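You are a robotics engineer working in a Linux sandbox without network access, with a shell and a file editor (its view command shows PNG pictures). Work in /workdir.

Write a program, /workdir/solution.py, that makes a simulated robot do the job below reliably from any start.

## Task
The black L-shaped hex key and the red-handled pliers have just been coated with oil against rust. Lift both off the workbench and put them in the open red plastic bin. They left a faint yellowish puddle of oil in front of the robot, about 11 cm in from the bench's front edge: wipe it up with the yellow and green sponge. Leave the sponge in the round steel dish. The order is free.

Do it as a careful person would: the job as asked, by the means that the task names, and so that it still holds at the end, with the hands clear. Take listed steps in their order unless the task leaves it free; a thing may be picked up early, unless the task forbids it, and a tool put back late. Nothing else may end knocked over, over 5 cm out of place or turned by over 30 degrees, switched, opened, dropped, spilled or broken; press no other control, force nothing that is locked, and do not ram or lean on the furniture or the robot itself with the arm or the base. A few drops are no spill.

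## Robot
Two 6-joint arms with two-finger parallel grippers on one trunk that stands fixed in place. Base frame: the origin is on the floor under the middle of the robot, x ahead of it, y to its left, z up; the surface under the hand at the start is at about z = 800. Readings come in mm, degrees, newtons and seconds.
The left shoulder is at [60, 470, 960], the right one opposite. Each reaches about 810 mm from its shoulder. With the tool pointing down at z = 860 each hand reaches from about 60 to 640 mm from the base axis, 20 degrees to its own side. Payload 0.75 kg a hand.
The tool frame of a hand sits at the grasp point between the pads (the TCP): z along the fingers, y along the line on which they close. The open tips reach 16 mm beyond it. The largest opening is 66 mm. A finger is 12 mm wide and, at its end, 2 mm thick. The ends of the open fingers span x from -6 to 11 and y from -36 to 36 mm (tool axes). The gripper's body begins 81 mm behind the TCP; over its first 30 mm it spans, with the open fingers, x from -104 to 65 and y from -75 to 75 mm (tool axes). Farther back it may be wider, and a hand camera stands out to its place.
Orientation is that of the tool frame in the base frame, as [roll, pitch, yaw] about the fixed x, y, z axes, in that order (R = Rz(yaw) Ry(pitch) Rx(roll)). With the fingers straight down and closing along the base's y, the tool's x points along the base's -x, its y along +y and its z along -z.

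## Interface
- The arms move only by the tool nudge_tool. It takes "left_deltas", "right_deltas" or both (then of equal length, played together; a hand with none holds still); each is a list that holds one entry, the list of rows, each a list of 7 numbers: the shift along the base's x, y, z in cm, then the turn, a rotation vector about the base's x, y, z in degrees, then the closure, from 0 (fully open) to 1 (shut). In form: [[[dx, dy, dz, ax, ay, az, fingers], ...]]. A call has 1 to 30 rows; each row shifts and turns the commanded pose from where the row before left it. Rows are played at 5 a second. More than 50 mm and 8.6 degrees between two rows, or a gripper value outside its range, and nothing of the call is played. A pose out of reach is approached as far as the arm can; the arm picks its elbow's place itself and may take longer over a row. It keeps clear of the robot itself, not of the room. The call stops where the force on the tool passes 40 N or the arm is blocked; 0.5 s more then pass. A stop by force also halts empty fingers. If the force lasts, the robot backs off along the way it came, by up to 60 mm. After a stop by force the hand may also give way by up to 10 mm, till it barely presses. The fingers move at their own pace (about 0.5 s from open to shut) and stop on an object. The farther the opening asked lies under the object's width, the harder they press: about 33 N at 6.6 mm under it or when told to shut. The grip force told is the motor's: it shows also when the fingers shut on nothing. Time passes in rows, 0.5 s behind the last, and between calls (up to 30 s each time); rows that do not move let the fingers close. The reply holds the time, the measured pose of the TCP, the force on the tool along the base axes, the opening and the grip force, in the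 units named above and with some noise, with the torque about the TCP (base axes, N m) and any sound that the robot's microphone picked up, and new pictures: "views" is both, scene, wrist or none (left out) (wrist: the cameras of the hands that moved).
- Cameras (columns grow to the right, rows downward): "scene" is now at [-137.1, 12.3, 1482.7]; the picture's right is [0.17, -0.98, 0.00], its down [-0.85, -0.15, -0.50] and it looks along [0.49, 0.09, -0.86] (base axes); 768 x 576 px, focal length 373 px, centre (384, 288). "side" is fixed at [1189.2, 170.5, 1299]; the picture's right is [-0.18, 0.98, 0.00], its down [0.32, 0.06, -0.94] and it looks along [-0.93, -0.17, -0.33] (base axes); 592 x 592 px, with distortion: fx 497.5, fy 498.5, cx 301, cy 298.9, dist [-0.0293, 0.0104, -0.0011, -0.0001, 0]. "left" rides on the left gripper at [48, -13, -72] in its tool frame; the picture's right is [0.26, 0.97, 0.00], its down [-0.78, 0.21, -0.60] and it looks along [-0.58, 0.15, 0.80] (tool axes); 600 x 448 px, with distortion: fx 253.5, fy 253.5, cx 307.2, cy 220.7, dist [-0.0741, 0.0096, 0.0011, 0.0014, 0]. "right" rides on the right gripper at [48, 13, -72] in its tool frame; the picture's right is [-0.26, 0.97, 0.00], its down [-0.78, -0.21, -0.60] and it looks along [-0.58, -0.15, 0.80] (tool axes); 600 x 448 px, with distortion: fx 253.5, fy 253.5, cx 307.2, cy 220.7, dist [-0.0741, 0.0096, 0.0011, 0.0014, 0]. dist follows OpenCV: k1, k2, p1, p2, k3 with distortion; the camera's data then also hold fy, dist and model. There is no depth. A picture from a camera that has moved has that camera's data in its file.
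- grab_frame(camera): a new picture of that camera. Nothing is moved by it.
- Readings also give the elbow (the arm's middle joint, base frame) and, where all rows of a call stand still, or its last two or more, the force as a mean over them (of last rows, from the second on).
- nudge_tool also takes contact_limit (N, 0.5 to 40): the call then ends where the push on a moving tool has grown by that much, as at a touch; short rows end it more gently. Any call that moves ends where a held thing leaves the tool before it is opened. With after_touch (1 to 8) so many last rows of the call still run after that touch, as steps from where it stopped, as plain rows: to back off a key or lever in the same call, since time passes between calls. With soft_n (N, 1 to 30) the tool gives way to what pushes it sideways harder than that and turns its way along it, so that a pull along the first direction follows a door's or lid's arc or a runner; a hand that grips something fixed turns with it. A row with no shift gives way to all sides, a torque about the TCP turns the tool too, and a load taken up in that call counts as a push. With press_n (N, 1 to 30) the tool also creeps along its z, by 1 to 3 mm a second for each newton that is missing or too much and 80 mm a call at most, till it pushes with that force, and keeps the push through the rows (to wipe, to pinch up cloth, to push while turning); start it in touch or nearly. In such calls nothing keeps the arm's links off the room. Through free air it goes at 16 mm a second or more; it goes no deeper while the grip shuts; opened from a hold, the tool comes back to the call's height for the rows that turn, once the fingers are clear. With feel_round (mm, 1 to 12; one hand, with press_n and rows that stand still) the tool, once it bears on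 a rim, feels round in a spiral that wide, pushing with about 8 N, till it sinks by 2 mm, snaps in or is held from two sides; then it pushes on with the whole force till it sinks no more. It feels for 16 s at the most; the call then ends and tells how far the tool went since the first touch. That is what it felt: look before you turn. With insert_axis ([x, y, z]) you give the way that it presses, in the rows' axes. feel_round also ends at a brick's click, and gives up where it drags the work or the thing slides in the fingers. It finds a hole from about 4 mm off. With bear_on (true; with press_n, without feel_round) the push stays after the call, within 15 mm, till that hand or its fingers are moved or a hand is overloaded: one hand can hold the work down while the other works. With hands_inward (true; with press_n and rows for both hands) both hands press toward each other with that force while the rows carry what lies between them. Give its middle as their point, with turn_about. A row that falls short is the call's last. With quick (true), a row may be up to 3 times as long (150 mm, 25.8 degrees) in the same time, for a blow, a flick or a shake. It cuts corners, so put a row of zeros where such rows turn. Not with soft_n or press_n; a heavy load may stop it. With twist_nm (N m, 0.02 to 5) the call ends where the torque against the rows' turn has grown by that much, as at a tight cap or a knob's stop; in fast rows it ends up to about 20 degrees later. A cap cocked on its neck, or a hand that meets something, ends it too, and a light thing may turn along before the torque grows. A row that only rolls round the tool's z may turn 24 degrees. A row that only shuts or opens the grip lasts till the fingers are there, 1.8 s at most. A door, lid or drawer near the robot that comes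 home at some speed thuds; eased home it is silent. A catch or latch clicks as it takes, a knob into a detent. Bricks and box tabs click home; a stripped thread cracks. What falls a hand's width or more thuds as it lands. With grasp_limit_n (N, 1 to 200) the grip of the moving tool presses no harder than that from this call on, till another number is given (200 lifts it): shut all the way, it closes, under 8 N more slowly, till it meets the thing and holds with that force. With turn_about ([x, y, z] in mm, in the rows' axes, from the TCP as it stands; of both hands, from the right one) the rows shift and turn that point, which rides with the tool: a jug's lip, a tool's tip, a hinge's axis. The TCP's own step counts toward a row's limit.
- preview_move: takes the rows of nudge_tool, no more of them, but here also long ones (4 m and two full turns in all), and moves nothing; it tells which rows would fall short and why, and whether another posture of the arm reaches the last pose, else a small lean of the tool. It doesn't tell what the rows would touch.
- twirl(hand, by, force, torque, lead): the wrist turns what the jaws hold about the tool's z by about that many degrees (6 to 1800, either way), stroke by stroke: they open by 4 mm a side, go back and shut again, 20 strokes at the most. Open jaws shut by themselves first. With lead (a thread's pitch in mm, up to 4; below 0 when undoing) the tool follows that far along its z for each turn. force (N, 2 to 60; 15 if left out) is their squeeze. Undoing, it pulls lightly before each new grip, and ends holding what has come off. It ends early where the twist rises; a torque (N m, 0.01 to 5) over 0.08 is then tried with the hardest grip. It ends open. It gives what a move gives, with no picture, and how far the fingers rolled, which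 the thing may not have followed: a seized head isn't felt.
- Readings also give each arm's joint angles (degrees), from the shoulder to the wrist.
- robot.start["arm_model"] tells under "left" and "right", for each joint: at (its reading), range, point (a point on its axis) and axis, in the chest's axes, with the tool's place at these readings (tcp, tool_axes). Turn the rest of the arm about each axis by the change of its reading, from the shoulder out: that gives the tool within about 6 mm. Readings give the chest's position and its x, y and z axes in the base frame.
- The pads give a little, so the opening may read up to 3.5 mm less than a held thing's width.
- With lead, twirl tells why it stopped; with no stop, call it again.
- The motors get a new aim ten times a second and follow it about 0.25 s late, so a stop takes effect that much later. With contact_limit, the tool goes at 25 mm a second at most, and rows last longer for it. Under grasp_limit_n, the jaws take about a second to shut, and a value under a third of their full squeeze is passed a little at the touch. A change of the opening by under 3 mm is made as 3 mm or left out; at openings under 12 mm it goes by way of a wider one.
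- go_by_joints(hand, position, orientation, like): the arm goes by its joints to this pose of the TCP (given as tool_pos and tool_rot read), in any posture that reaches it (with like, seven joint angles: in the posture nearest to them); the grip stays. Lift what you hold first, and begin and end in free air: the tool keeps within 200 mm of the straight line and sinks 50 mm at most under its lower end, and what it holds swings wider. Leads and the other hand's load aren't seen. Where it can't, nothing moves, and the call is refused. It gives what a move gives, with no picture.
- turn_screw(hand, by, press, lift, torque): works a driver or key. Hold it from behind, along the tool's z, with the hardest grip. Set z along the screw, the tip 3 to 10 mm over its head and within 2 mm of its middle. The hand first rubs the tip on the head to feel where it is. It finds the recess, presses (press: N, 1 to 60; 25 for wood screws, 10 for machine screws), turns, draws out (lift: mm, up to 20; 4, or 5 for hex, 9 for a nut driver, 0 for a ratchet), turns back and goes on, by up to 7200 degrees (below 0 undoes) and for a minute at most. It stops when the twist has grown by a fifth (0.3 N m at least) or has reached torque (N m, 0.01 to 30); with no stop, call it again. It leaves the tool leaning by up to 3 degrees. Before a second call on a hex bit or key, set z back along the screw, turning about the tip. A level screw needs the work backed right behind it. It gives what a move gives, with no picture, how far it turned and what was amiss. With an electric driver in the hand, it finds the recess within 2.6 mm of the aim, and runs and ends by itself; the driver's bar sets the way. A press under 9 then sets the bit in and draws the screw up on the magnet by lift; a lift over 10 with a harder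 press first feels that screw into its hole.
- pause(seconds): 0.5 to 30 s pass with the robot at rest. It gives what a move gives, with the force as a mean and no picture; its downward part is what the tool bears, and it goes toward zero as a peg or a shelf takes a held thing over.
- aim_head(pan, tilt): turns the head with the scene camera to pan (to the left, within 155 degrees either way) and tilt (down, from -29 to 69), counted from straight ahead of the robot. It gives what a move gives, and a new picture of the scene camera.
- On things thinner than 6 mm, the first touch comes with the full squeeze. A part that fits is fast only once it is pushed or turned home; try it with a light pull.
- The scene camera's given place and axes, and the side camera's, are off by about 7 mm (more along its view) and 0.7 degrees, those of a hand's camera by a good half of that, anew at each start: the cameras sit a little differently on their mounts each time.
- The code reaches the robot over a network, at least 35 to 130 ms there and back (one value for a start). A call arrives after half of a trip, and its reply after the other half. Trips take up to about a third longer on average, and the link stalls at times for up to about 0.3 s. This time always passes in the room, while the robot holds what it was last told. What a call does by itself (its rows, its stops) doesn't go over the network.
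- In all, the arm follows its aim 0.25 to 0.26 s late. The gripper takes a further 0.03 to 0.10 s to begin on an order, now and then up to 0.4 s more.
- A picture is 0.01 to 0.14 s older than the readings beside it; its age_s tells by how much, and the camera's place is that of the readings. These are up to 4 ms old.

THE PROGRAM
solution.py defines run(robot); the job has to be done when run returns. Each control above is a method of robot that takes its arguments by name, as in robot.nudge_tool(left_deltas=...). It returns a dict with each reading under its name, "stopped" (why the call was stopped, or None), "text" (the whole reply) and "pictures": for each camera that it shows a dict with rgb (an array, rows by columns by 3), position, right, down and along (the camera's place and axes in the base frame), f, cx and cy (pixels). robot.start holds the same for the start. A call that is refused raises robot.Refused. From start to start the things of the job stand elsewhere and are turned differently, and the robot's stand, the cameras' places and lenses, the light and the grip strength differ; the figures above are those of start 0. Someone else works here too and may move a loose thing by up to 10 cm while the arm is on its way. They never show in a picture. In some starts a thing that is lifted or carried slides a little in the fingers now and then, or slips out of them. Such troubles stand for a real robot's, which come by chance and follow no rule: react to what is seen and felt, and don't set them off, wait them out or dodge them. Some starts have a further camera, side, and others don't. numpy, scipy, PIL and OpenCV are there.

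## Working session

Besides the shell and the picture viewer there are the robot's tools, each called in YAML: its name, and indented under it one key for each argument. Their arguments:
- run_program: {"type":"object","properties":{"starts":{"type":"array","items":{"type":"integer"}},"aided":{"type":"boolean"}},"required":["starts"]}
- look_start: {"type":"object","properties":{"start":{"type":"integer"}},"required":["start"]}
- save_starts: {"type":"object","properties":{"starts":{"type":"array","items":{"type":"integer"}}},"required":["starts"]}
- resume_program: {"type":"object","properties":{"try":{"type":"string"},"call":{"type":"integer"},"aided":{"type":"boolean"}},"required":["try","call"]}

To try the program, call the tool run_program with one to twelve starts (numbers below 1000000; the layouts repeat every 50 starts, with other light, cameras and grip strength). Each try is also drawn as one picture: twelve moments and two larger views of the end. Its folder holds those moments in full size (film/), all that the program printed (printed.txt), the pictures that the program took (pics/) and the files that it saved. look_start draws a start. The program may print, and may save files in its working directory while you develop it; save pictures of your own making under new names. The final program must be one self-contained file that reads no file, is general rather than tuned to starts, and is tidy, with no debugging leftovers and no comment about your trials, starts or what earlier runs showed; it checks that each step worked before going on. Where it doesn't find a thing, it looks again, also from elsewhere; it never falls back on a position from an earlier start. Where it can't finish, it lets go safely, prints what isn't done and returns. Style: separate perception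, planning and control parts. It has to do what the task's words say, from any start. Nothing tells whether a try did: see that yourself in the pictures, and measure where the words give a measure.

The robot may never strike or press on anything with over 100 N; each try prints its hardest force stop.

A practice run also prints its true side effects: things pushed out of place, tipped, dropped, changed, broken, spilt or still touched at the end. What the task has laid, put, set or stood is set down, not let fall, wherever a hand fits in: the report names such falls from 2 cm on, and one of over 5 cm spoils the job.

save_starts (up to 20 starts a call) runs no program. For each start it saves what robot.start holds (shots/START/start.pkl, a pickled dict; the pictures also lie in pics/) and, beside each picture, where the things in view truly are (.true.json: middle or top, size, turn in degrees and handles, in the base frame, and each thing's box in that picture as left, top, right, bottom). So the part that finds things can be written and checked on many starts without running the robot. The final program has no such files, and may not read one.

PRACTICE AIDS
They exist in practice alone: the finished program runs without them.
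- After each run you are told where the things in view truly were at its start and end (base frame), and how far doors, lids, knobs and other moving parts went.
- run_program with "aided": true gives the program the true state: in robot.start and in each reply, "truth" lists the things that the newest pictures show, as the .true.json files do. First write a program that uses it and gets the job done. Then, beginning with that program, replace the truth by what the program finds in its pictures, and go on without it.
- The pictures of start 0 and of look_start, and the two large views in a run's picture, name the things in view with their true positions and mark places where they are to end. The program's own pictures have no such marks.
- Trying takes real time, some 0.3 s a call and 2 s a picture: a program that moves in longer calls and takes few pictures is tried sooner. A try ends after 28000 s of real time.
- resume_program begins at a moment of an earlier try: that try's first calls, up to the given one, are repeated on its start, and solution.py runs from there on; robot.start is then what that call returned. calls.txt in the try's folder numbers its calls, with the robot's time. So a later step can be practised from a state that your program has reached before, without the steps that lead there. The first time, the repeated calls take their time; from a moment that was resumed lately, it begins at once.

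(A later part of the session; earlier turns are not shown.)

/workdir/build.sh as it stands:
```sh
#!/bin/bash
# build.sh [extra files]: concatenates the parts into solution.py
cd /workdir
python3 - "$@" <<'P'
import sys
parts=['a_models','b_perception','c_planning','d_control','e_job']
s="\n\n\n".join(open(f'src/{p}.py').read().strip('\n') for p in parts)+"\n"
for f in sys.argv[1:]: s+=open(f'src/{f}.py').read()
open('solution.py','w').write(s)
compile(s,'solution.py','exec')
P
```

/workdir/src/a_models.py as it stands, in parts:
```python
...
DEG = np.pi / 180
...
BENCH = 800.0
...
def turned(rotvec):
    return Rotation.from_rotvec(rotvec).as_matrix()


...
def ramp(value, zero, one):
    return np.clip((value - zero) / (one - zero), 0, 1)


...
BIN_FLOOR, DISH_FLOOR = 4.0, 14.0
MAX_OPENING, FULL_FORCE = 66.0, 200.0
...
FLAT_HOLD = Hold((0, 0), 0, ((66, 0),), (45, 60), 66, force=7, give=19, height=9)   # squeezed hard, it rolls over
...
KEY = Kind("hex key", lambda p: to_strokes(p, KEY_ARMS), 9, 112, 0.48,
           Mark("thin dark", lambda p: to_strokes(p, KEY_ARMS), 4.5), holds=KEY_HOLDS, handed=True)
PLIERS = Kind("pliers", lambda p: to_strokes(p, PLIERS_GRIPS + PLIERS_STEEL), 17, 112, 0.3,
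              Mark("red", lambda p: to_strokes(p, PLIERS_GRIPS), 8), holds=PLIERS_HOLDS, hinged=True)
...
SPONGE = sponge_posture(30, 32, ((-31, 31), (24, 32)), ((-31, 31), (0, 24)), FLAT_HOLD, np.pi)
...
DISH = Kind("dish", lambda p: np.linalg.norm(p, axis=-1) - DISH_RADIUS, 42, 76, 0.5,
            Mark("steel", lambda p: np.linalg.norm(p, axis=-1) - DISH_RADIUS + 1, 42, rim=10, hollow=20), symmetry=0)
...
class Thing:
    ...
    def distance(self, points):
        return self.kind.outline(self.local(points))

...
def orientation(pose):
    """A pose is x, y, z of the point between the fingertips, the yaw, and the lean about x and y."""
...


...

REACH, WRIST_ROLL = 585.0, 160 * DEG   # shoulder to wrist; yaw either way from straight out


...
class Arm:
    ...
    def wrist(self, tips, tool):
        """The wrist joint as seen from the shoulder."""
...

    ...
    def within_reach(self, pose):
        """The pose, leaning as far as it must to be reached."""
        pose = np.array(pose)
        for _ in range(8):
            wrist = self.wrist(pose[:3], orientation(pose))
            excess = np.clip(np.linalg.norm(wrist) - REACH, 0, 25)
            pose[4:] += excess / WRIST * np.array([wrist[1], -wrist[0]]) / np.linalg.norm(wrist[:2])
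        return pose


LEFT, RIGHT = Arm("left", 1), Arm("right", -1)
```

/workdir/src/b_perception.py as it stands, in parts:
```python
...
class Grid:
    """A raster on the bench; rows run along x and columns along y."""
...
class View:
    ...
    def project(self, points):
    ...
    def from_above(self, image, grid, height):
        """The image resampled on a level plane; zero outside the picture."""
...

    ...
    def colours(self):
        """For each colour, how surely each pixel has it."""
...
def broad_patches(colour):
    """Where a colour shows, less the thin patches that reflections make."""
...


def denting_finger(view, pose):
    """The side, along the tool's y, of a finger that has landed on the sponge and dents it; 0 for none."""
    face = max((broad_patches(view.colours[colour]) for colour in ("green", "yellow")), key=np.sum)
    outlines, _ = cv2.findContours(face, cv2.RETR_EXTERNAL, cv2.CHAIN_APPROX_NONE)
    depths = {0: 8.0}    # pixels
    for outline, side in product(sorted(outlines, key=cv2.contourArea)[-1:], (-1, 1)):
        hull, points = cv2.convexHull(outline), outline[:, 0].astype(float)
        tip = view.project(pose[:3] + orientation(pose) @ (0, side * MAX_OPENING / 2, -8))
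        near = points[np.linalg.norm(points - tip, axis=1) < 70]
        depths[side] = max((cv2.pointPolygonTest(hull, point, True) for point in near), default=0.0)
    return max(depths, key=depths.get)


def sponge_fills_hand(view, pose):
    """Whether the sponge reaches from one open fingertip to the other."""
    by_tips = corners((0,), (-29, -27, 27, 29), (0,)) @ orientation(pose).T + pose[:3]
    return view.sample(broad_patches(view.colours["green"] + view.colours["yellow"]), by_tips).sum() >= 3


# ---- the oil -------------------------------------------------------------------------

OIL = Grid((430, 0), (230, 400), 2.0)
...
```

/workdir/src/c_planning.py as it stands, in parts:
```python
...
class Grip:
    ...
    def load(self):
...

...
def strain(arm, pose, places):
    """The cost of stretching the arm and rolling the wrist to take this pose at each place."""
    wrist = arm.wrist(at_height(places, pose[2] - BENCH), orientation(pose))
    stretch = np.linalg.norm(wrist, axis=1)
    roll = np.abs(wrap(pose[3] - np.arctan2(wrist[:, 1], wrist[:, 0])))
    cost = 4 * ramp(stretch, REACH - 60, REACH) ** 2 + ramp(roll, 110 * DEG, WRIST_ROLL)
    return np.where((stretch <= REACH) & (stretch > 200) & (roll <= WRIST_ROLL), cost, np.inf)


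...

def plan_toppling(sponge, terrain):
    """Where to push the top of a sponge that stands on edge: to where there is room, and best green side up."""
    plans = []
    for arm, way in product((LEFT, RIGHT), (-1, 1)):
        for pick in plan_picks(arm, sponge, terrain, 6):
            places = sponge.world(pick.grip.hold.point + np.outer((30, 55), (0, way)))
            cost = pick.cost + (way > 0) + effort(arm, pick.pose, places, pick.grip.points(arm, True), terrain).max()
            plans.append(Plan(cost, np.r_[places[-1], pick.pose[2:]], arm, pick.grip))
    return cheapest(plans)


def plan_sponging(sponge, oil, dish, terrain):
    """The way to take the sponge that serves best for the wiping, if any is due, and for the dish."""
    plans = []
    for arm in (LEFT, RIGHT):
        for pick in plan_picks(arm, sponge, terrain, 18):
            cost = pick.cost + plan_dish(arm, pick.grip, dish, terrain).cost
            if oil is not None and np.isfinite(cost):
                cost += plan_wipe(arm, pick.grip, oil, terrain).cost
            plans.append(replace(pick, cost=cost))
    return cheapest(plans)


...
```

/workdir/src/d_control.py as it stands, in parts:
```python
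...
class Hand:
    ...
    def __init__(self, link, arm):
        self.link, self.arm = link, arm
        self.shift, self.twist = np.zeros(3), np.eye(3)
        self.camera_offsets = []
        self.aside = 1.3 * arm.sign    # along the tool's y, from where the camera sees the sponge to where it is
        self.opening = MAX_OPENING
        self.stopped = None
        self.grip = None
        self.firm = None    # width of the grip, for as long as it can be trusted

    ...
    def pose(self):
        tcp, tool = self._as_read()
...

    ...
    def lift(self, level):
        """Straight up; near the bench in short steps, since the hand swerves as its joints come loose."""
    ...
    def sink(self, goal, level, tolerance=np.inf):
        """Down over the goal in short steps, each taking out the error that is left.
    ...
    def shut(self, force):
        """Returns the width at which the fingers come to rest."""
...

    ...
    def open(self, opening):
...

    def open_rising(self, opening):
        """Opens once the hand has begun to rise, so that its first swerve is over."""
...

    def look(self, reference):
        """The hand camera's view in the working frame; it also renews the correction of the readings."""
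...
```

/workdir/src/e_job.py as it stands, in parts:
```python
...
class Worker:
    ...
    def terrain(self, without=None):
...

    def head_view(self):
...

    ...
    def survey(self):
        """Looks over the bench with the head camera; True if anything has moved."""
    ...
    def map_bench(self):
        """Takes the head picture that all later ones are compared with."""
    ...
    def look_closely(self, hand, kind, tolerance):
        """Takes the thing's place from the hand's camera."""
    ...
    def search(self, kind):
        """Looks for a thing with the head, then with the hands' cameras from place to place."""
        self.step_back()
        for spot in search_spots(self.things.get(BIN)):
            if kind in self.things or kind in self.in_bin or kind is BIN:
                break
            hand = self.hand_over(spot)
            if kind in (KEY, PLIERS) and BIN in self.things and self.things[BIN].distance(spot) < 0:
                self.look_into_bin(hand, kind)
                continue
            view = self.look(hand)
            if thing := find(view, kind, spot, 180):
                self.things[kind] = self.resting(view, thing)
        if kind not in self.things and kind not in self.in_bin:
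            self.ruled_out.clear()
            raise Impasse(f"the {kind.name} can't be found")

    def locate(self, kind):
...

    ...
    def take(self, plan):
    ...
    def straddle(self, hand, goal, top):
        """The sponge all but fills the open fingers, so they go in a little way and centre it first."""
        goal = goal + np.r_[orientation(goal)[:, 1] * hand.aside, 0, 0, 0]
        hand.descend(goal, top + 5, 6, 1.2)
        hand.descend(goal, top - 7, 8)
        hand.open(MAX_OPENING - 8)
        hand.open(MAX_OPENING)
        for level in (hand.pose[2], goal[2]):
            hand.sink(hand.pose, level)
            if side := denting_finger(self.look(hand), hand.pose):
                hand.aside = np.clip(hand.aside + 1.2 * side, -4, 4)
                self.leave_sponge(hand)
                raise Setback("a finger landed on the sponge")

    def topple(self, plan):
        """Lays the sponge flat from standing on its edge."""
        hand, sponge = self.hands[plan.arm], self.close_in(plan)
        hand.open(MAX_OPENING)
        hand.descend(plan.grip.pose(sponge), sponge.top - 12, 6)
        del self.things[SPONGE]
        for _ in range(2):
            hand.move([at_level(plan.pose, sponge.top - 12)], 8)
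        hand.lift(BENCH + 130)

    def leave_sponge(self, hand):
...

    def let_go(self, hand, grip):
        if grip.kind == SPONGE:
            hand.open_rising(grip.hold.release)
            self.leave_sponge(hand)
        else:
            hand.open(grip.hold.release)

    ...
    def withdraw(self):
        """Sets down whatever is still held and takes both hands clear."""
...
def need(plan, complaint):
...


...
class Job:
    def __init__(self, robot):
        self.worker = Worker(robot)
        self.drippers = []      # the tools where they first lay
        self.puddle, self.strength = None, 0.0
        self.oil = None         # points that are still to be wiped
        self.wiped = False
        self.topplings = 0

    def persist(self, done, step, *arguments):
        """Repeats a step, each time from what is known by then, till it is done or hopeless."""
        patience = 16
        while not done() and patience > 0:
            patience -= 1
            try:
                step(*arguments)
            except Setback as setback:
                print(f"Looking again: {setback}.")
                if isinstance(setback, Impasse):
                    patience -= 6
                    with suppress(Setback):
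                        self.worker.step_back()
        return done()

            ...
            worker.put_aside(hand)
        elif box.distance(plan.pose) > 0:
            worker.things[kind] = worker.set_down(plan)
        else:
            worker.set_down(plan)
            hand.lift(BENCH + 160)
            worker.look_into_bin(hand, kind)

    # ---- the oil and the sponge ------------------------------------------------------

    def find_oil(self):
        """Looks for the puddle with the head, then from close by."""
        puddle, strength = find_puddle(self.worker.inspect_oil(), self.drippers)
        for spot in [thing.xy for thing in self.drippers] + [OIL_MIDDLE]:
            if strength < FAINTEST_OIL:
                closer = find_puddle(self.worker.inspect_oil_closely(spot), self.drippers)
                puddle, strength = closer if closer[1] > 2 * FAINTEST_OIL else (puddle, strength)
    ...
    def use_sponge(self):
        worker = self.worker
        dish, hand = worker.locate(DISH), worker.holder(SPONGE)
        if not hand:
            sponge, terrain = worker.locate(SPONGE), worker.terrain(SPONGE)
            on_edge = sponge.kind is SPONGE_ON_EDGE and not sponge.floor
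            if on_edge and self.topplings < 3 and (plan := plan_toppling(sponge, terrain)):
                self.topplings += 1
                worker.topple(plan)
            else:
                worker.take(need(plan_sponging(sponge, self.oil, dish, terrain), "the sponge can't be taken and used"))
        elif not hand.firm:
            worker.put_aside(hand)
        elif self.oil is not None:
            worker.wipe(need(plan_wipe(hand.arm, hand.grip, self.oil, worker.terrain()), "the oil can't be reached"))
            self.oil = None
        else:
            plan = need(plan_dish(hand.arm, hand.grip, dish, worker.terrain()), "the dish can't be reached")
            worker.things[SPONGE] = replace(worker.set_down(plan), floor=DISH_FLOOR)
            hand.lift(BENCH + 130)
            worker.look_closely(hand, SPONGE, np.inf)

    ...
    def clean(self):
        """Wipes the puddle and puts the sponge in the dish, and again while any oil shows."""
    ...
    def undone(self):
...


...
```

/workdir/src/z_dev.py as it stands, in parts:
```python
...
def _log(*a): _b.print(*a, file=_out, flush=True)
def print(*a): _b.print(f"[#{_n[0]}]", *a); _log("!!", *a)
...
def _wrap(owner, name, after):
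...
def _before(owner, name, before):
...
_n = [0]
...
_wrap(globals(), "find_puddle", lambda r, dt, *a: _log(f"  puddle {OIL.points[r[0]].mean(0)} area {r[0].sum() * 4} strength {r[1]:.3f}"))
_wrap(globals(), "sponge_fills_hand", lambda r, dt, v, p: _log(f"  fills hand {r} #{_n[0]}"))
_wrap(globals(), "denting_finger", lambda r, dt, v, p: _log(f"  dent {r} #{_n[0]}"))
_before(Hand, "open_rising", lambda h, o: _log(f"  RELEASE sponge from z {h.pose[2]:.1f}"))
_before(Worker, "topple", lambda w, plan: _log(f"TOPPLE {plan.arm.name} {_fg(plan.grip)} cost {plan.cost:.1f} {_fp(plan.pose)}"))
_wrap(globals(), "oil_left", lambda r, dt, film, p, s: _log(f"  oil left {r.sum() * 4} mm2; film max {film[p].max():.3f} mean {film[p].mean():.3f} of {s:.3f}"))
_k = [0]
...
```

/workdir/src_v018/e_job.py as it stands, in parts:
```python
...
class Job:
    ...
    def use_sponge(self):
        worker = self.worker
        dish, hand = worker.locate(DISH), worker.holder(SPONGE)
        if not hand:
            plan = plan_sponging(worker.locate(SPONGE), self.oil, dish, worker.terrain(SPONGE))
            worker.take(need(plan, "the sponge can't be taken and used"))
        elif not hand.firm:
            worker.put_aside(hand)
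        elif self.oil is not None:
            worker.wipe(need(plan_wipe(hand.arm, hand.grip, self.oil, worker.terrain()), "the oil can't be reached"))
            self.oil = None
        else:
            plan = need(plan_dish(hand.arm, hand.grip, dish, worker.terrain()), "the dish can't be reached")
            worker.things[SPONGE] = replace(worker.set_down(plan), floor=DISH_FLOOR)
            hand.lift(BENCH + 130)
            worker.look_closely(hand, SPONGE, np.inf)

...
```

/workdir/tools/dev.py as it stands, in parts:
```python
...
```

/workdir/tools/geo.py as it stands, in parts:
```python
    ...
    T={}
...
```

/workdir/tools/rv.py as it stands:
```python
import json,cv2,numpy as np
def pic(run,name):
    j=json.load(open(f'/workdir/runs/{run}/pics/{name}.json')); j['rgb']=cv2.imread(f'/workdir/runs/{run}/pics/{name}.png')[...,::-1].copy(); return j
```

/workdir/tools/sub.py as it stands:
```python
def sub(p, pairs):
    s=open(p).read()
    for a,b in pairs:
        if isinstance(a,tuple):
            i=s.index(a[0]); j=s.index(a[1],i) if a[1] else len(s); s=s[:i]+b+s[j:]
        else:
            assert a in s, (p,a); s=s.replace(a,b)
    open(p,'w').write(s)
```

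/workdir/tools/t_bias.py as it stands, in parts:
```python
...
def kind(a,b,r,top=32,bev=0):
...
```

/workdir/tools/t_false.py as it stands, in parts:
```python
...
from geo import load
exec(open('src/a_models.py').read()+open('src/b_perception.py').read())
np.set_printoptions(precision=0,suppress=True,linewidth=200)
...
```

```bash
cd /workdir; grep "look left\|^TAKE\|^PUT" runs/021_start5/log.txt | cut -c1-200 | head -20; python3 - <<'E'
import pickle,numpy as np
s=pickle.load(open('/workdir/shots/0/start.pkl','rb'))
for j in s['arm_model']['left']['joints'] if 'joints' in s['arm_model']['left'] else [s['arm_model']['left']]: print(j)
E
cat > tools/t_force.py <<'E'
exec(open('/workdir/tools/dev.py').read())
import re
rows=[]
for f in sorted(glob.glob('runs/0[12]*/log.txt')):
    if f<'runs/014': continue
    shift={'left':np.zeros(3),'right':np.zeros(3)}; tw={k:np.eye(3) for k in shift}; last=None
    for l in open(f):
        m=re.match(r"  look (\w+) ok=\w+ shift \[([^\]]*)\] twist \[([^\]]*)\]",l)
        if m: shift[m[1]]=np.array(m[2].split(),float); tw[m[1]]=turned(np.array(m[3].split(),float)*DEG)
        m=re.match(r"    #\d+ t\d+ (\w+) .* F \[([^\]]*)\](.*)",l)
        if m: last=(m[1],np.array(m[2].split(','),float),'STOP' in m[3],'press' in l)
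        m=re.match(r"      goal \[([^\]]*)\] \[([^\]]*)\] err \[([^\]]*)\] \[([^\]]*)\]",l)
        if m and last:
            g=[np.array(x.split(),float) for x in m.groups()]
            p=np.r_[g[0]+g[2],(g[1]+g[3])*DEG]; arm=LEFT if last[0]=='left' else RIGHT
            d0=np.linalg.norm(arm.wrist(p[:3],orientation(p)))
            d=np.linalg.norm(arm.wrist(p[:3]-shift[last[0]],tw[last[0]].T@orientation(p)))
            rows.append((d0,d,np.linalg.norm(last[1]),last[3]))
R=np.array(rows)
for col in (0,1):
  for a in range(500,620,10):
    k=(R[:,col]>=a)&(R[:,col]<a+10)&(R[:,3]==0)
    if k.any(): print(col,a,k.sum(),np.percentile(R[k,2],[50,90,100]))
print(np.percentile((R[:,1]-R[:,0])[R[:,0]>540],[0,5,50,95,100]))
E
python3 tools/t_force.py
```

```text
TAKE left hex key at (42, 0) turn 180 lean -24 roll 0 open 38 cost 7.0 [483.9  47.5 802. ] [276.8 -23.8  -2.8]
  look left ok=True shift [-8.6  2.4 -6.5] twist [ 0.5 -0.  -0.5] pose [473.4  53.3 956.7] [-83.2 -23.5  -2.1] offs [array([ 1.3, -3.6, -4.1])]
  look left ok=True shift [-10.8   1.9  -1.9] twist [ 1.4 -0.6 -0. ] pose [482.8  46.9 857.8] [-83.1 -22.7  -3.5] offs [array([ 1.3, -3.6, -4.1])]
  look left ok=True shift [-9.9  2.6 -1.2] twist [ 1.2 -0.3 -0.1] pose [485.1  46.5 824.9] [-82.6 -24.   -2.6] offs [array([ 1.3, -3.6, -4.1])]
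PUT left hex key cost 5.1 [372.9 293.6 817.1] [318.2  -6.7  -7.5]
  look left ok=True shift [-10.5  -2.8 -10.5] twist [ 0.4  0.3 -0.5] pose [ 371.5  284.  1001.9] [-42.6  -6.9  -6.2] offs [array([ 1.3, -3.6, -4.1])]
  look left ok=True shift [-10.7  -4.1  -9.2] twist [ 0.6  0.4 -0.4] pose [378.  288.  977.3] [-42.7  -6.9  -8.1] offs [array([ 1.3, -3.6, -4.1])]
TAKE left pliers at (-27, 0) turn 180 lean 32 roll 0 open 66 cost 18.5 [385.2 -75.3 802.6] [180.3   0.2 -32. ]
  look left ok=True shift [-5.8  6.  -7.8] twist [ 1.  -0.1 -0.3] pose [389.8 -64.7 974. ] [-180.    -6.3  -32.4] offs [array([ 0.7, -2.9, -4. ])]
  look left ok=True shift [-5.6  6.7 -4.3] twist [ 1.1 -0.4 -0.3] pose [384.1 -75.2 864.5] [-179.5   -0.9  -32.6] offs [array([ 0.6, -2.9, -4.5])]
  look left ok=True shift [-5.2  7.  -3.1] twist [ 1.1 -0.3 -0.3] pose [384.1 -74.2 834.1] [-179.7    0.1  -31.8] offs [array([ 0.9, -3. , -4.5])]
PUT left pliers cost 11.4 [363.4 303.1 843.5] [18.2 -3.1  9.5]
PUT left pliers cost 11.4 [363.4 303.1 843.5] [18.2 -3.1  9.5]
PUT left pliers cost 11.4 [363.4 303.1 843.5] [18.2 -3.1  9.5]
PUT left pliers cost 11.4 [363.4 303.1 843.5] [18.2 -3.1  9.5]
PUT left pliers cost 11.4 [363.4 303.1 843.5] [18.2 -3.1  9.5]
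PUT left pliers cost 11.4 [363.4 303.1 843.5] [18.2 -3.1  9.5]
PUT left pliers cost 11.4 [363.4 303.1 843.5] [18.2 -3.1  9.5]
  look left ok=True shift [-11.1  -2.1 -10.3] twist [-0.1  1.1 -0.5] pose [ 360.3  299.5 1047.4] [19.3 -0.9 16. ] offs [array([ 0.9, -3. , -4.5])]
  look left ok=True shift [-11.1  -2.8  -9.1] twist [ 0.1  1.1 -0.5] pose [369.7 300.5 976.9] [18.6 -3.   9.2] offs [array([ 0.9, -3. , -4.5])]
{'at': [60.2, 16.7, 0.0, 57.75, 0.09, 106.2, 60.07], 'range': [[-175.0, 175.0], [-104.0, 70.0], [0.0, 0.0], [2.0, 178.0], [-175.0, 175.0], [-105.0, 126.0], [-175.0, 175.0]], 'point': [[60.0, 470.0, -48.1], [60.0, 470.0, 0.0], [60.0, 470.0, 0.0], [131.2, 345.7, 270.2], [227.0, 178.5, 323.8], [274.8, 94.9, 350.6], [274.1, 95.8, 245.9]], 'axis': [[0.0, 0.0, -1.0], [0.8678, 0.497, 0.0], [0.0, 0.0, 0.0], [0.8678, 0.497, 0.0], [-0.4788, 0.836, -0.2681], [0.868, 0.4966, -0.0015], [0.0069, -0.0092, 0.9999]], 'slides': [False, False, False, False, False, False, False], 'tcp': [273.5, 96.7, 150.9], 'tool_axes': [[-1.0, 0.0018, 0.0061], [0.0018, 1.0, 0.0091], [-0.0061, 0.0091, -0.9999]]}
0 500 237 [ 8.77 17.82 24.49]
0 510 254 [ 8.72 16.51 25.8 ]
0 520 465 [ 8.42 16.62 26.2 ]
0 530 386 [ 9.16 21.2  27.09]
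0 540 305 [ 9.42 23.08 27.95]
0 550 191 [ 9.07 23.94 31.07]
0 560 216 [11.05 25.8  31.41]
0 570 311 [11.78 29.27 38.47]
0 580 457 [13.97 31.45 37.73]
0 590 48 [10.94 33.53 35.25]
0 610 3 [14.6  26.33 29.26]
1 500 305 [ 8.52 13.24 24.49]
1 510 400 [ 8.5  16.75 23.71]
1 520 359 [ 8.92 20.07 27.47]
1 530 275 [ 9.25 23.11 27.11]
1 540 274 [ 9.03 21.52 28.14]
1 550 219 [ 9.59 25.12 31.07]
1 560 301 [10.47 26.11 33.57]
1 570 409 [12.29 30.31 38.47]
1 580 135 [14.91 32.53 37.25]
1 590 77 [20.5  34.16 37.73]
1 600 7 [14.93 32.01 32.34]
[-24.76 -15.67  -6.3    7.19  13.93]
```

```bash
cd /workdir; cp -r src src_v021; cat > /tmp/e1.py <<'E'
import sys; sys.path.insert(0,'/workdir/tools')
from sub import sub
sub('src/b_perception.py',[(("def denting_finger","# ---- the oil"),'''def denting_finger(view, pose):
    """The side, along the tool's y, of a finger that has landed on the sponge and dents it; 0 for none."""
    face = max((broad_patches(view.colours[colour]) for colour in ("green", "yellow")), key=np.sum)
    outlines, _ = cv2.findContours(face, cv2.RETR_EXTERNAL, cv2.CHAIN_APPROX_NONE)
    depths = {0: 5.5}    # pixels
    for outline, side in product(sorted(outlines, key=cv2.contourArea)[-1:], (-1, 1)):
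        tip = view.project(pose[:3] + orientation(pose) @ (0, side * MAX_OPENING / 2, -8))
        near = np.linalg.norm(outline[:, 0] - tip, axis=1) < 65
        if near.any() and not near.all():
            hull = cv2.convexHull(outline[~near])
            depths[side] = max(cv2.pointPolygonTest(hull, point, True) for point in outline[near, 0].astype(float))
    return max(depths, key=depths.get)


def sponge_hangs(view, pose, floor):
    """Whether the sponge looks larger than it can while it lies on the floor under the hand."""
    patches = broad_patches(view.colours["green"] + view.colours["yellow"])
    return view.from_above(patches, Grid(pose, 110, 1.0), floor + SPONGE.height).sum() > 8500


''')])
sub('src/d_control.py',[("self.aside = 1.3 * arm.sign ","self.aside = 0.6 * arm.sign ")])
sub('src/c_planning.py',[(("def plan_toppling","def plan_sponging"),""),
("    cost = 4 * ramp(stretch, REACH - 60, REACH) ** 2 + ramp(roll, 110 * DEG, WRIST_ROLL)\n",
 "    cost = 4 * ramp(stretch, REACH - 60, REACH) ** 2 + 8 * ramp(stretch, EASY_REACH, REACH)\n    cost += ramp(roll, 110 * DEG, WRIST_ROLL)\n")])
sub('src/a_models.py',[("REACH, WRIST_ROLL = 585.0, 160 * DEG   # shoulder to wrist; yaw either way from straight out\n",
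"REACH, EASY_REACH = 585.0, 565.0   # shoulder to wrist; in a straighter arm, friction reads as a collision\nWRIST_ROLL = 160 * DEG             # yaw either way from straight out\n"),
("""        pose = np.array(pose)
        for _ in range(8):""","""        pose, reach = np.array(pose), np.interp(pose[2] - BENCH, (40, 120), (REACH, EASY_REACH))
        for _ in range(8):"""),
("np.linalg.norm(wrist) - REACH, 0, 25)","np.linalg.norm(wrist) - reach, 0, 25)")])
sub('src/e_job.py',[(("    def topple(self, plan):","    def let_go"),'''    def rise_freely(self, hand, floor):
        """Lifts the open hand in two steps; False as soon as the sponge shows to come along."""
        for height in (58, 100):
            hand.lift(BENCH + floor + height)
            if sponge_hangs(self.look(hand), hand.pose, floor):
                return False
        return True

    def leave_sponge(self, hand):
        """Takes the open hand off the sponge. If that is caught in it, it is pressed down and let go anew."""
        spot = hand.pose
        floor = DISH_FLOOR * (DISH in self.things and self.things[DISH].distance(spot) < 0)
        for _ in range(4):
            if self.rise_freely(hand, floor):
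                return
            hand.sink(spot, BENCH + floor + 2)
            hand.shut(FLAT_HOLD.force)
            hand.open_rising(MAX_OPENING)

'''),
(("            sponge, terrain = worker.locate(SPONGE)","        elif not hand.firm:"),'''            plan = plan_sponging(worker.locate(SPONGE), self.oil, dish, worker.terrain(SPONGE))
            worker.take(need(plan, "the sponge can't be taken and used"))
'''),
("        self.topplings = 0\n",""),
("patience = 16","patience = 24"),("patience -= 6","patience -= 8"),
("""f"the {kind.name} isn't where it seemed to be\"""","""f"a close look didn't show the {kind.name}\""""),
("""f"the {kind.name} lies elsewhere\"""","""f"a close look showed the {kind.name} elsewhere\""""),
("""f"the {kind.name} can't be found\"""","""f"the {kind.name} can't be found\""""),
("hand.aside + 1.2 * side","hand.aside + 1.3 * side"),
("""            hand.lift(BENCH + 130)
            worker.look_closely(hand, SPONGE, np.inf)""","""            worker.look_closely(hand, SPONGE, np.inf)"""),
])
sub('src/z_dev.py',[("""_wrap(globals(), "sponge_fills_hand", lambda r, dt, v, p: _log(f"  fills hand {r} #{_n[0]}"))""",
"""_wrap(globals(), "sponge_hangs", lambda r, dt, v, p, fl: _log(f"  hangs {r} #{_n[0]} z {p[2]:.0f} area", v.from_above(broad_patches(v.colours["green"] + v.colours["yellow"]), Grid(p, 110, 1.0), fl + 32).sum()))"""),
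(("_before(Worker, \"topple\"","_wrap(globals(), \"oil_left\""),"")])
E
python3 /tmp/e1.py && ./build.sh z_dev && grep -n "" runs/021_start0/calls.txt | sed -n 433,442p; cat tools/t_plan.py; ls shots
```

```text
433:433 685.4 s nudge_tool
434:434 687.4 s nudge_tool
435:435 688.4 s nudge_tool
436:436 689.5 s nudge_tool
437:437 690.4 s nudge_tool
438:438 691.4 s nudge_tool
439:439 692.4 s nudge_tool
440:440 693.4 s nudge_tool
441:441 694.4 s nudge_tool
442:442 695.2 s nudge_tool
import sys,time
sys.path.insert(0,'tools')
from geo import load
exec("\n".join(open(f'src/{p}.py').read() for p in ['a_models','b_perception','c_planning']))
np.set_printoptions(precision=0,suppress=True,linewidth=200)
def fg(p):
    if not p: return 'NONE'
    g=p.grip; return f"{p.arm.name[0]} {g.hold.point} t{g.turn/DEG:.0f} l{g.lean/DEG:.0f} r{g.roll/DEG:.0f} o{g.opening} c{p.cost:.1f}"
def things_of(T):
    c=T['sponge']['corners']; e=np.diff(np.array(c)[:3,:2],axis=0); e=e[np.argmax(np.linalg.norm(e,axis=1))]
    out={}
    for k,n,loc,yaw,side in ((BIN,'parts bin',(0,0),T['parts bin']['yaw']-90,1),(KEY,'hex key',(53,16.5),T['hex key']['yaw']+90,-1),(PLIERS,'pliers',(-17,-7),T['pliers']['yaw'],1),(SPONGE,'sponge',(0,0),np.degrees(np.arctan2(e[1],e[0])),1),(DISH,'steel parts dish',(0,0),0,1)):
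        t=Thing(k,0,0,yaw*DEG,side); out[k]=Thing(k,*(T[n]['centre'][:2]-t.world(loc)),yaw*DEG,side)
    return out
if __name__=='__main__':
  for s in map(int,sys.argv[1:]):
    d,T=load(s); th=things_of(T)
    v=View(d['pictures']['scene']); v.hide(th[BIN].solids(),8); ground=[front_edge(v),np.zeros(GROUND.shape,np.float32)]
    oil=th[PLIERS].world(np.array([-97,22])+Grid((0,0),40,5).points.reshape(-1,2)); oil=oil[np.linalg.norm(oil-oil.mean(0),axis=1)<42]
    out=f'{s:2d}'
    for kind in (KEY,PLIERS):
        t0=time.time(); thing=th.pop(kind); terrain=Terrain(*ground,th.values())
        picks=[p for arm in (LEFT,RIGHT) for p in plan_picks(arm,thing,terrain,9)]
        res=[(p,plan_delivery(p.arm,p.grip,th[BIN],terrain,thing.xy)) for p in picks]
        if not res: out+=' | NO PICK'; continue
        p,q=min(res,key=lambda r:r[0].cost+r[1].cost)
        out+=f" | {fg(p)} -> {q.cost:.1f} "+(f"{'bin' if th[BIN].distance(q.pose[:2])<0 else 'relay'} {q.pose[:3]} {q.pose[3:]/DEG}" if q else '')+f" {time.time()-t0:.0f}s"
    t0=time.time(); thing=th.pop(SPONGE); terrain=Terrain(*ground,th.values())
    res=[(p,plan_wipe(p.arm,p.grip,oil,terrain),plan_dish(p.arm,p.grip,th[DISH],terrain)) for arm in (LEFT,RIGHT) for p in plan_picks(arm,thing,terrain,10)]
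    p,w,q=min(res,key=lambda r:sum(x.cost for x in r))
    print(out,f"| {fg(p)} wipe {w.cost:.1f} dish {q.cost:.1f} {time.time()-t0:.0f}s",flush=True)
0
1
10
11
12
13
14
15
16
17
18
19
2
20
21
22
23
24
25
26
27
28
29
3
4
5
6
7
8
9
```

```bash
cd /workdir; grep "#339 t\|#340 t\|#346 t\|#394 t\|#395 t\|#396 t" runs/021_start0/log.txt | cut -c1-100; awk '($2>486 && $2<498) || ($2>606 && $2<625)' runs/021_start0/calls.txt | tr '\n' ';'; (python3 tools/t_plan.py $(seq 0 2 28) > /tmp/p0.txt 2>&1 &) ; python3 tools/t_plan.py $(seq 1 2 29) > /tmp/p1.txt 2>&1; sleep 20; sort -n /tmp/p0.txt /tmp/p1.txt | sed 's/\[[^]]*\] \[[^]]*\]//g'
```

```text
    #339 t490 right 4 rows [0. 0. 0.] {'grasp_limit_n': 200.0} -> w 65.9 g 0.1 F [-3.4, -6.0, 3.5]  
    #340 t490 right 1 rows [0. 0. 0.] {'views': 'wrist'} -> w 65.9 g 0.0 F [-4.1, -4.4, 4.3]  
    #346 t496 right 1 rows [0. 0. 0.] {'views': 'wrist'} -> w 65.9 g 0.1 F [0.0, 0.5, -9.4]  
    #394 t612 right 1 rows [0. 0. 0.] {'views': 'wrist'} -> w 65.9 g 0.0 F [0.3, 0.2, -9.2]  
    #395 t626 right 4 rows [ 0.   0.  64.8]  -> w 65.9 g 0.1 F [-0.1, 0.5, -9.4]  
    #396 t626 right 1 rows [ -2.8   0.8 -14.6]  -> w 65.9 g 0.1 F [12.7, 9.7, 0.4]  
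337 486.9 s nudge_tool;338 488.3 s nudge_tool;339 489.7 s nudge_tool;340 490.4 s nudge_tool;341 491.6 s nudge_tool;342 492.5 s nudge_tool;343 493.7 s nudge_tool;344 494.5 s nudge_tool;345 495.3 s nudge_tool;346 496.1 s nudge_tool;388 606.6 s nudge_tool;389 607.6 s nudge_tool;390 608.6 s nudge_tool;391 609.5 s nudge_tool;392 610.3 s nudge_tool;393 611.1 s nudge_tool;394 612.1 s nudge_tool; 0 | l (42, 0) t0 l-16 r0 o38 c0.8 -> 5.3 bin  10s | r (-27, 0) t0 l0 r0 o66 c0.0 -> 18.6 relay  3s | r (0, 0) t180 l0 r0 o66 c0.0 wipe 0.0 dish 0.5 1s
 1 | l (42, 0) t180 l-8 r16 o38 c4.7 -> 4.2 bin  10s | l (-27, 0) t180 l32 r0 o66 c3.7 -> 11.3 bin  4s | r (0, 0) t0 l-8 r0 o66 c0.2 wipe 0.0 dish 0.5 1s
 2 | l (28, 0) t180 l16 r8 o38 c3.5 -> 5.5 bin  10s | r (-27, 0) t0 l0 r0 o66 c0.0 -> 18.6 relay  3s | r (0, 0) t180 l0 r0 o66 c0.0 wipe 0.0 dish 0.5 1s
 3 | r (58, 0) t180 l-24 r8 o38 c5.1 -> 14.0 bin  3s | r (-27, 0) t0 l-8 r0 o66 c0.7 -> 24.9 bin  2s | r (0, 0) t180 l-8 r0 o66 c0.7 wipe 5.3 dish 0.5 0s
 4 | l (75, 0) t0 l-24 r8 o38 c9.0 -> 5.7 bin  8s | r (-27, 0) t0 l0 r0 o66 c0.0 -> 18.9 relay  2s | r (0, 0) t180 l-8 r0 o66 c0.2 wipe 0.1 dish 0.5 1s
 5 | l (42, 0) t180 l-16 r8 o38 c2.5 -> 4.4 bin  10s | r (-27, 0) t0 l0 r0 o66 c0.0 -> 18.6 relay  2s | r (0, 0) t180 l0 r0 o66 c0.0 wipe 0.0 dish 0.5 1s
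 6 | l (58, 0) t0 l32 r0 o38 c5.5 -> 7.6 bin  9s | r (-27, 0) t0 l-8 r0 o66 c0.2 -> 18.7 relay  2s | r (0, 0) t180 l0 r0 o66 c0.0 wipe 0.1 dish 0.5 1s
 7 | l (42, 0) t0 l-16 r-8 o38 c2.5 -> 5.2 bin  10s | r (-27, 0) t0 l0 r0 o66 c0.0 -> 19.2 relay  2s | r (0, 0) t180 l0 r0 o66 c0.0 wipe 0.1 dish 0.5 1s
 8 | l (42, 0) t180 l0 r-8 o38 c2.2 -> 3.9 bin  6s | l (-27, 0) t180 l32 r0 o66 c3.7 -> 11.3 bin  3s | r (0, 0) t0 l-8 r0 o66 c0.2 wipe 0.0 dish 0.5 1s
 9 | l (42, 0) t180 l8 r-16 o38 c5.4 -> 4.8 bin  9s | r (-27, 0) t0 l0 r0 o66 c0.0 -> 18.7 relay  2s | r (0, 0) t180 l0 r0 o66 c0.0 wipe 0.0 dish 0.5 1s
10 | l (58, 0) t0 l-16 r0 o38 c2.7 -> 4.8 bin  3s | r (-27, 0) t180 l0 r0 o66 c0.0 -> 19.2 relay  2s | r (0, 0) t0 l-8 r0 o66 c0.2 wipe 2.6 dish 0.5 0s
11 | l (42, 0) t0 l24 r-16 o38 c7.5 -> 6.4 bin  4s | r (-27, 0) t180 l-8 r0 o66 c0.7 -> 18.8 relay  2s | r (0, 0) t180 l-16 r0 o66 c0.8 wipe 0.1 dish 0.5 0s
12 | l (42, 0) t180 l-16 r0 o38 c1.2 -> 4.3 bin  3s | r (-27, 0) t180 l0 r0 o66 c0.1 -> 20.4 relay  2s | r (0, 0) t180 l-8 r0 o66 c0.2 wipe 3.5 dish 0.5 0s
13 | l (58, 0) t0 l32 r8 o38 c6.6 -> 7.0 bin  8s | r (-27, 0) t180 l0 r0 o66 c0.3 -> 19.5 relay  2s | r (0, 0) t180 l0 r0 o66 c0.0 wipe 1.3 dish 0.5 1s
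14 | l (42, 0) t180 l0 r0 o38 c0.8 -> 3.9 bin  9s | l (-27, 0) t180 l32 r0 o66 c3.7 -> 11.3 bin  3s | r (0, 0) t0 l-8 r0 o66 c0.2 wipe 0.0 dish 0.5 1s
15 | l (42, 0) t180 l-16 r0 o38 c1.3 -> 3.9 bin  9s | r (-27, 0) t180 l0 r0 o66 c0.0 -> 18.6 relay  2s | r (0, 0) t180 l-16 r0 o66 c0.8 wipe 1.4 dish 0.5 0s
16 | l (58, 0) t0 l0 r0 o38 c1.4 -> 4.9 bin  7s | l (-27, 0) t0 l24 r0 o66 c3.1 -> 12.7 bin  3s | r (0, 0) t180 l-16 r0 o66 c0.8 wipe 6.6 dish 0.5 0s
17 | l (28, 0) t180 l-24 r8 o38 c5.3 -> 5.8 bin  4s | r (-27, 0) t0 l-8 r0 o66 c0.2 -> 18.8 relay  2s | r (0, 0) t180 l-8 r0 o66 c0.2 wipe 0.1 dish 0.5 1s
18 | l (0, 22) t90 l-32 r8 o38 c11.9 -> 3.6 bin  6s | r (-27, 0) t0 l-8 r0 o66 c0.2 -> 18.9 relay  2s | r (0, 0) t0 l0 r0 o66 c0.0 wipe 0.0 dish 0.5 1s
19 | l (42, 0) t180 l-8 r-16 o38 c6.3 -> 3.9 bin  7s | r (-27, 0) t180 l0 r0 o66 c0.0 -> 18.6 relay  2s | r (0, 0) t180 l-8 r0 o66 c0.2 wipe 0.5 dish 0.5 0s
20 | l (42, 0) t180 l-8 r0 o38 c0.7 -> 4.6 bin  9s | l (-27, 0) t0 l-16 r-4 o66 c6.7 -> 9.3 bin  3s | r (0, 0) t180 l-8 r0 o66 c0.2 wipe 0.0 dish 0.5 1s
21 | l (0, 22) t270 l-8 r0 o38 c8.0 -> 3.6 bin  9s | r (-27, 0) t0 l0 r0 o66 c0.0 -> 18.8 relay  2s | r (0, 0) t180 l0 r0 o66 c0.0 wipe 0.1 dish 0.5 1s
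22 | l (28, 0) t0 l-24 r8 o38 c4.1 -> 7.0 bin  9s | l (-27, 0) t0 l-32 r0 o66 c3.2 -> 11.3 bin  3s | r (0, 0) t180 l-16 r0 o66 c0.8 wipe 1.9 dish 0.5 0s
23 | l (42, 0) t180 l0 r-8 o38 c1.3 -> 3.9 bin  7s | l (-27, 0) t180 l32 r0 o66 c5.8 -> 11.5 bin  2s | r (0, 0) t180 l-8 r0 o66 c0.2 wipe 0.4 dish 0.5 0s
24 | l (58, 0) t0 l8 r-24 o38 c12.5 -> 4.8 bin  4s | r (-27, 0) t180 l0 r0 o66 c0.6 -> 21.5 relay  1s | r (0, 0) t180 l-16 r0 o66 c0.8 wipe 0.7 dish 0.5 0s
25 | l (58, 0) t0 l-24 r8 o38 c8.3 -> 5.3 bin  7s | r (-27, 0) t0 l-16 r0 o66 c1.1 -> 19.3 relay  1s | r (0, 0) t180 l-8 r0 o66 c0.2 wipe 0.2 dish 0.5 0s
26 | l (58, 0) t0 l24 r-16 o38 c8.7 -> 6.6 bin  8s | r (-27, 0) t0 l-8 r0 o66 c0.2 -> 18.8 relay  2s | r (0, 0) t180 l0 r0 o66 c0.0 wipe 0.2 dish 0.5 1s
27 | l (42, 0) t180 l-32 r8 o38 c5.8 -> 7.2 bin  9s | r (-27, 0) t0 l0 r0 o66 c0.0 -> 18.7 relay  2s | r (0, 0) t180 l-8 r0 o66 c0.2 wipe 0.1 dish 0.5 1s
28 | l (42, 0) t180 l0 r0 o38 c0.3 -> 3.9 bin  8s | l (-27, 0) t180 l32 r0 o66 c3.7 -> 11.3 bin  3s | r (0, 0) t180 l-8 r0 o66 c0.2 wipe 0.0 dish 0.6 1s
29 | l (42, 0) t180 l-16 r0 o38 c0.8 -> 4.0 bin  7s | l (-27, 0) t0 l-32 r0 o66 c4.4 -> 11.4 bin  2s | r (0, 0) t180 l-16 r0 o66 c0.8 wipe 0.0 dish 0.5 0s
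```

```bash
cd /workdir; cat > src/z_hang.py <<'E'


def run(robot):
    job = Job(robot); w = job.worker; h = w.hands[RIGHT]
    h.shift, h.twist = np.array([1.2, 2.3, 2.5]), turned(np.array([1.6, -0.7, -2.9]) * DEG)
    h.camera_offsets = [np.array([-2., -2.2, -2.1])] * 5
    w.in_bin = {KEY, PLIERS}
    w.survey()
    w.reference = w.head_view()
    w.leave_sponge(h)
    w.map_bench()
    job.clean()
    w.withdraw()
    print(job.undone())
E
./build.sh z_dev z_hang
```

```text
(no output)
```

resume_program:
  try: "021_start0"
  call: 340

```text
start 0: the program ran to its end; ended at 758 s after 208 calls; force stops 0; side effects: none; picture: runs/022_start0/film.png
truly, at the start (base frame, mm): hex key middle [459.0, 33.0, 805.0], turned -124.0 degrees; parts bin middle [370.0, 309.0, 862.0], turned 174.0 degrees; pliers middle [401.0, -88.0, 808.0], turned 0.0 degrees; sponge middle [264.0, -176.0, 816.0]; steel parts dish middle [490.0, -250.0, 821.0], turned -90.0 degrees; new pump inlet nut middle [611.0, -107.0, 937.0], turned to -0.0 degrees (shut 0.0, open 360.0)
truly, at the end (base frame, mm): hex key middle [378.0, 271.0, 809.0], turned -67.0 degrees; parts bin middle [369.0, 310.0, 862.0], turned 174.0 degrees; pliers middle [365.0, 296.0, 820.0], turned -92.0 degrees; sponge middle [492.0, -250.0, 830.0]; steel parts dish middle [490.0, -250.0, 821.0], turned -90.0 degrees; right washer wheel middle [635.0, 437.0, 953.0], turned to 0.0 degrees (shut 0.0, open 360.0)
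truly, parts that move: new pump inlet nut turns from 0 (shut) to 360 (open) degrees: -0 at the start, -0 to -0 on the way, -0 at the end; right washer wheel turns from 0 (shut) to 360 (open) degrees: 0 at the start, 0 to 0 on the way, 0 at the end; new pump soap barb slides from 0 (shut) to 0 (open) mm: 0 at the start, 0 to 0 on the way, 0 at the end; oil filler neck slides from 0 (shut) to 0 (open) mm: -0 at the start, -0 to -0 on the way, -0 at the end
[#208] []
```

```bash
cd /workdir; grep -v "^      goal\|rows\|track bin\|track dish\|look right" runs/022_start0/log.txt | cut -c1-170; python3 tools/hp.py 022_start0:"hangs "
```

```text
  survey #1 moved=True bin(376.6,310.5,83.0,1 m0.88 v1.00)
  hangs False #8 z 858 area 7216
  hangs True #11 z 917 area 15564
  RELEASE sponge from z 802.4
  hangs False #35 z 856 area 7244
  hangs True #38 z 918 area 16460
  RELEASE sponge from z 820.5
  hangs False #57 z 855 area 5931
  hangs False #60 z 917 area 5833
  survey #64 moved=True bin(376.5,310.3,83.4,1 m0.88 v1.00) sponge0(271.4,-202.5,-10.2,1 m0.82 v1.00) dish(495.0,-256.9,-5.0,1 m0.73 v1.00)
  edge 220.0
  track sponge0(271.4,-202.5,-10.2,1 m0.82 v1.00) -> sponge0(271.3,-202.4,-10.5,1 m0.82 v1.00)
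  survey #66 moved=False 
  puddle [338.7 -61.6] area 6996 strength 0.097
TAKE right sponge at (0, 0) turn 0 lean 0 roll 0 open 66 cost 0.7 [ 271.4 -202.5  809. ] [-10.2   0.    0. ]
  track sponge0(271.4,-202.5,-10.2,1 m0.82 v1.00) -> sponge0(271.1,-202.5,-10.8,1 m0.82 v0.91)
  survey #70 moved=False 
  track sponge0(271.4,-202.5,-10.2,1 m0.82 v1.00) -> sponge0(270.1,-202.2,-10.4,1 m0.93 v1.00)
  track sponge0(270.1,-202.2,-10.4,1 m0.93 v1.00) -> sponge0(270.2,-202.1,-9.7,1 m0.94 v1.00)
  track sponge0(270.2,-202.1,-9.7,1 m0.94 v1.00) -> sponge0(270.1,-201.8,-9.9,1 m0.94 v1.00)
  dent 0 #88
  dent 0 #91
WIPE right cost 0.2 [408.  -99.4 809. ] [60.  0.  0.] [[[408.0, -99.0], [276.0, -23.0]], [[390.0, -130.0], [258.0, -54.0]], [[426.0, -68.0], [294.0, 8.0]]]
  survey #102 moved=False 
  survey #108 moved=False 
PUT right sponge cost 0.5 [ 495.  -256.9  823. ] [30.  0.  0.]
  survey #173 moved=False 
  survey #185 moved=False 
  RELEASE sponge from z 822.7
  hangs False #200 z 888 area 6761
  hangs False #202 z 931 area 6259
  track sponge0(494.5,-257.6,29.9,1 m1.00 v1.00) -> sponge0(496.8,-257.5,26.6,1 m0.83 v1.00)
  track sponge0(496.8,-257.5,26.6,1 m0.83 v1.00) -> sponge0(499.5,-256.9,27.2,1 m0.74 v1.00)
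  survey #206 moved=False 
  oil left 0 mm2; film max 0.012 mean -0.001 of 0.097
!! []
```

View /workdir/view/m.png

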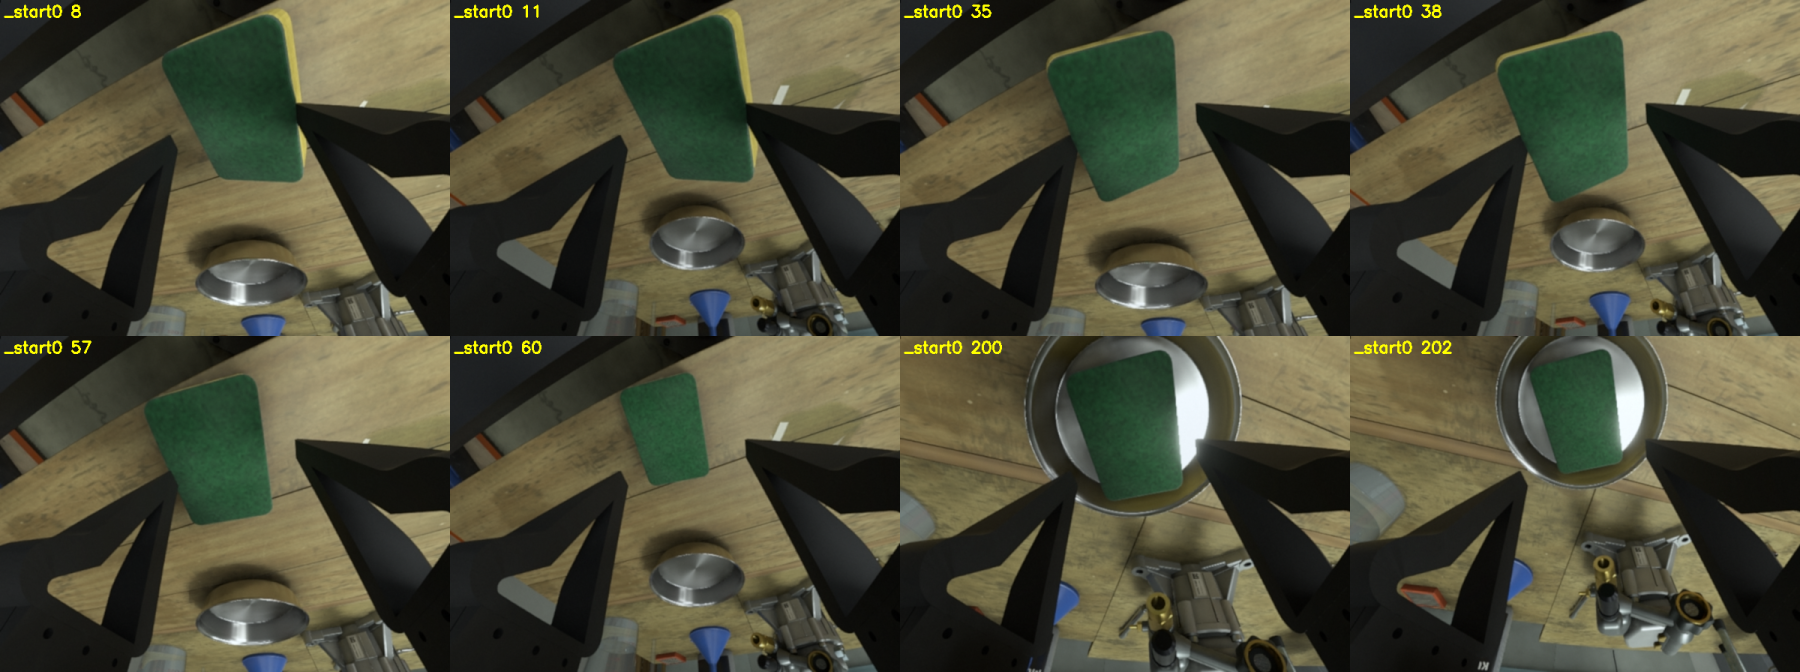

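```bash
cd /workdir; python3 - <<'E'
import sys; sys.path.insert(0,'/workdir/tools')
from sub import sub
sub('src/e_job.py',[("for height in (58, 100):","for height in (58, 78):"),("""        for _ in range(4):
            if self.rise_freely""","""        for _ in range(6):
            if self.rise_freely""")])
E
cat > src/z_clean.py <<'E'


def run(robot):
    job = Job(robot); w = job.worker
    w.in_bin = {KEY, PLIERS}
    w.map_bench()
    job.clean()
    w.withdraw()
    print(job.undone())
E
./build.sh z_dev z_clean
```

```text
(no output)
```

resume_program:
  try: "021_start0"
  call: 395

```text
start 0: the program ran to its end; ended at 820 s after 140 calls; force stops 0; side effects: none; picture: runs/023_start0/film.png
truly, at the start (base frame, mm): hex key middle [459.0, 33.0, 805.0], turned -124.0 degrees; parts bin middle [370.0, 309.0, 862.0], turned 174.0 degrees; pliers middle [401.0, -88.0, 808.0], turned 0.0 degrees; sponge middle [264.0, -176.0, 816.0]; steel parts dish middle [490.0, -250.0, 821.0], turned -90.0 degrees; new pump inlet nut middle [611.0, -107.0, 937.0], turned to -0.0 degrees (shut 0.0, open 360.0)
truly, at the end (base frame, mm): hex key middle [378.0, 271.0, 809.0], turned -67.0 degrees; parts bin middle [369.0, 310.0, 862.0], turned 174.0 degrees; pliers middle [365.0, 296.0, 820.0], turned -92.0 degrees; sponge middle [485.0, -253.0, 846.0]; steel parts dish middle [490.0, -250.0, 821.0], turned -90.0 degrees; right washer wheel middle [635.0, 437.0, 953.0], turned to 0.0 degrees (shut 0.0, open 360.0)
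truly, parts that move: new pump inlet nut turns from 0 (shut) to 360 (open) degrees: -0 at the start, -0 to -0 on the way, -0 at the end; right washer wheel turns from 0 (shut) to 360 (open) degrees: 0 at the start, 0 to 0 on the way, 0 at the end; new pump soap barb slides from 0 (shut) to 0 (open) mm: 0 at the start, 0 to 0 on the way, 0 at the end
[#140] []
```

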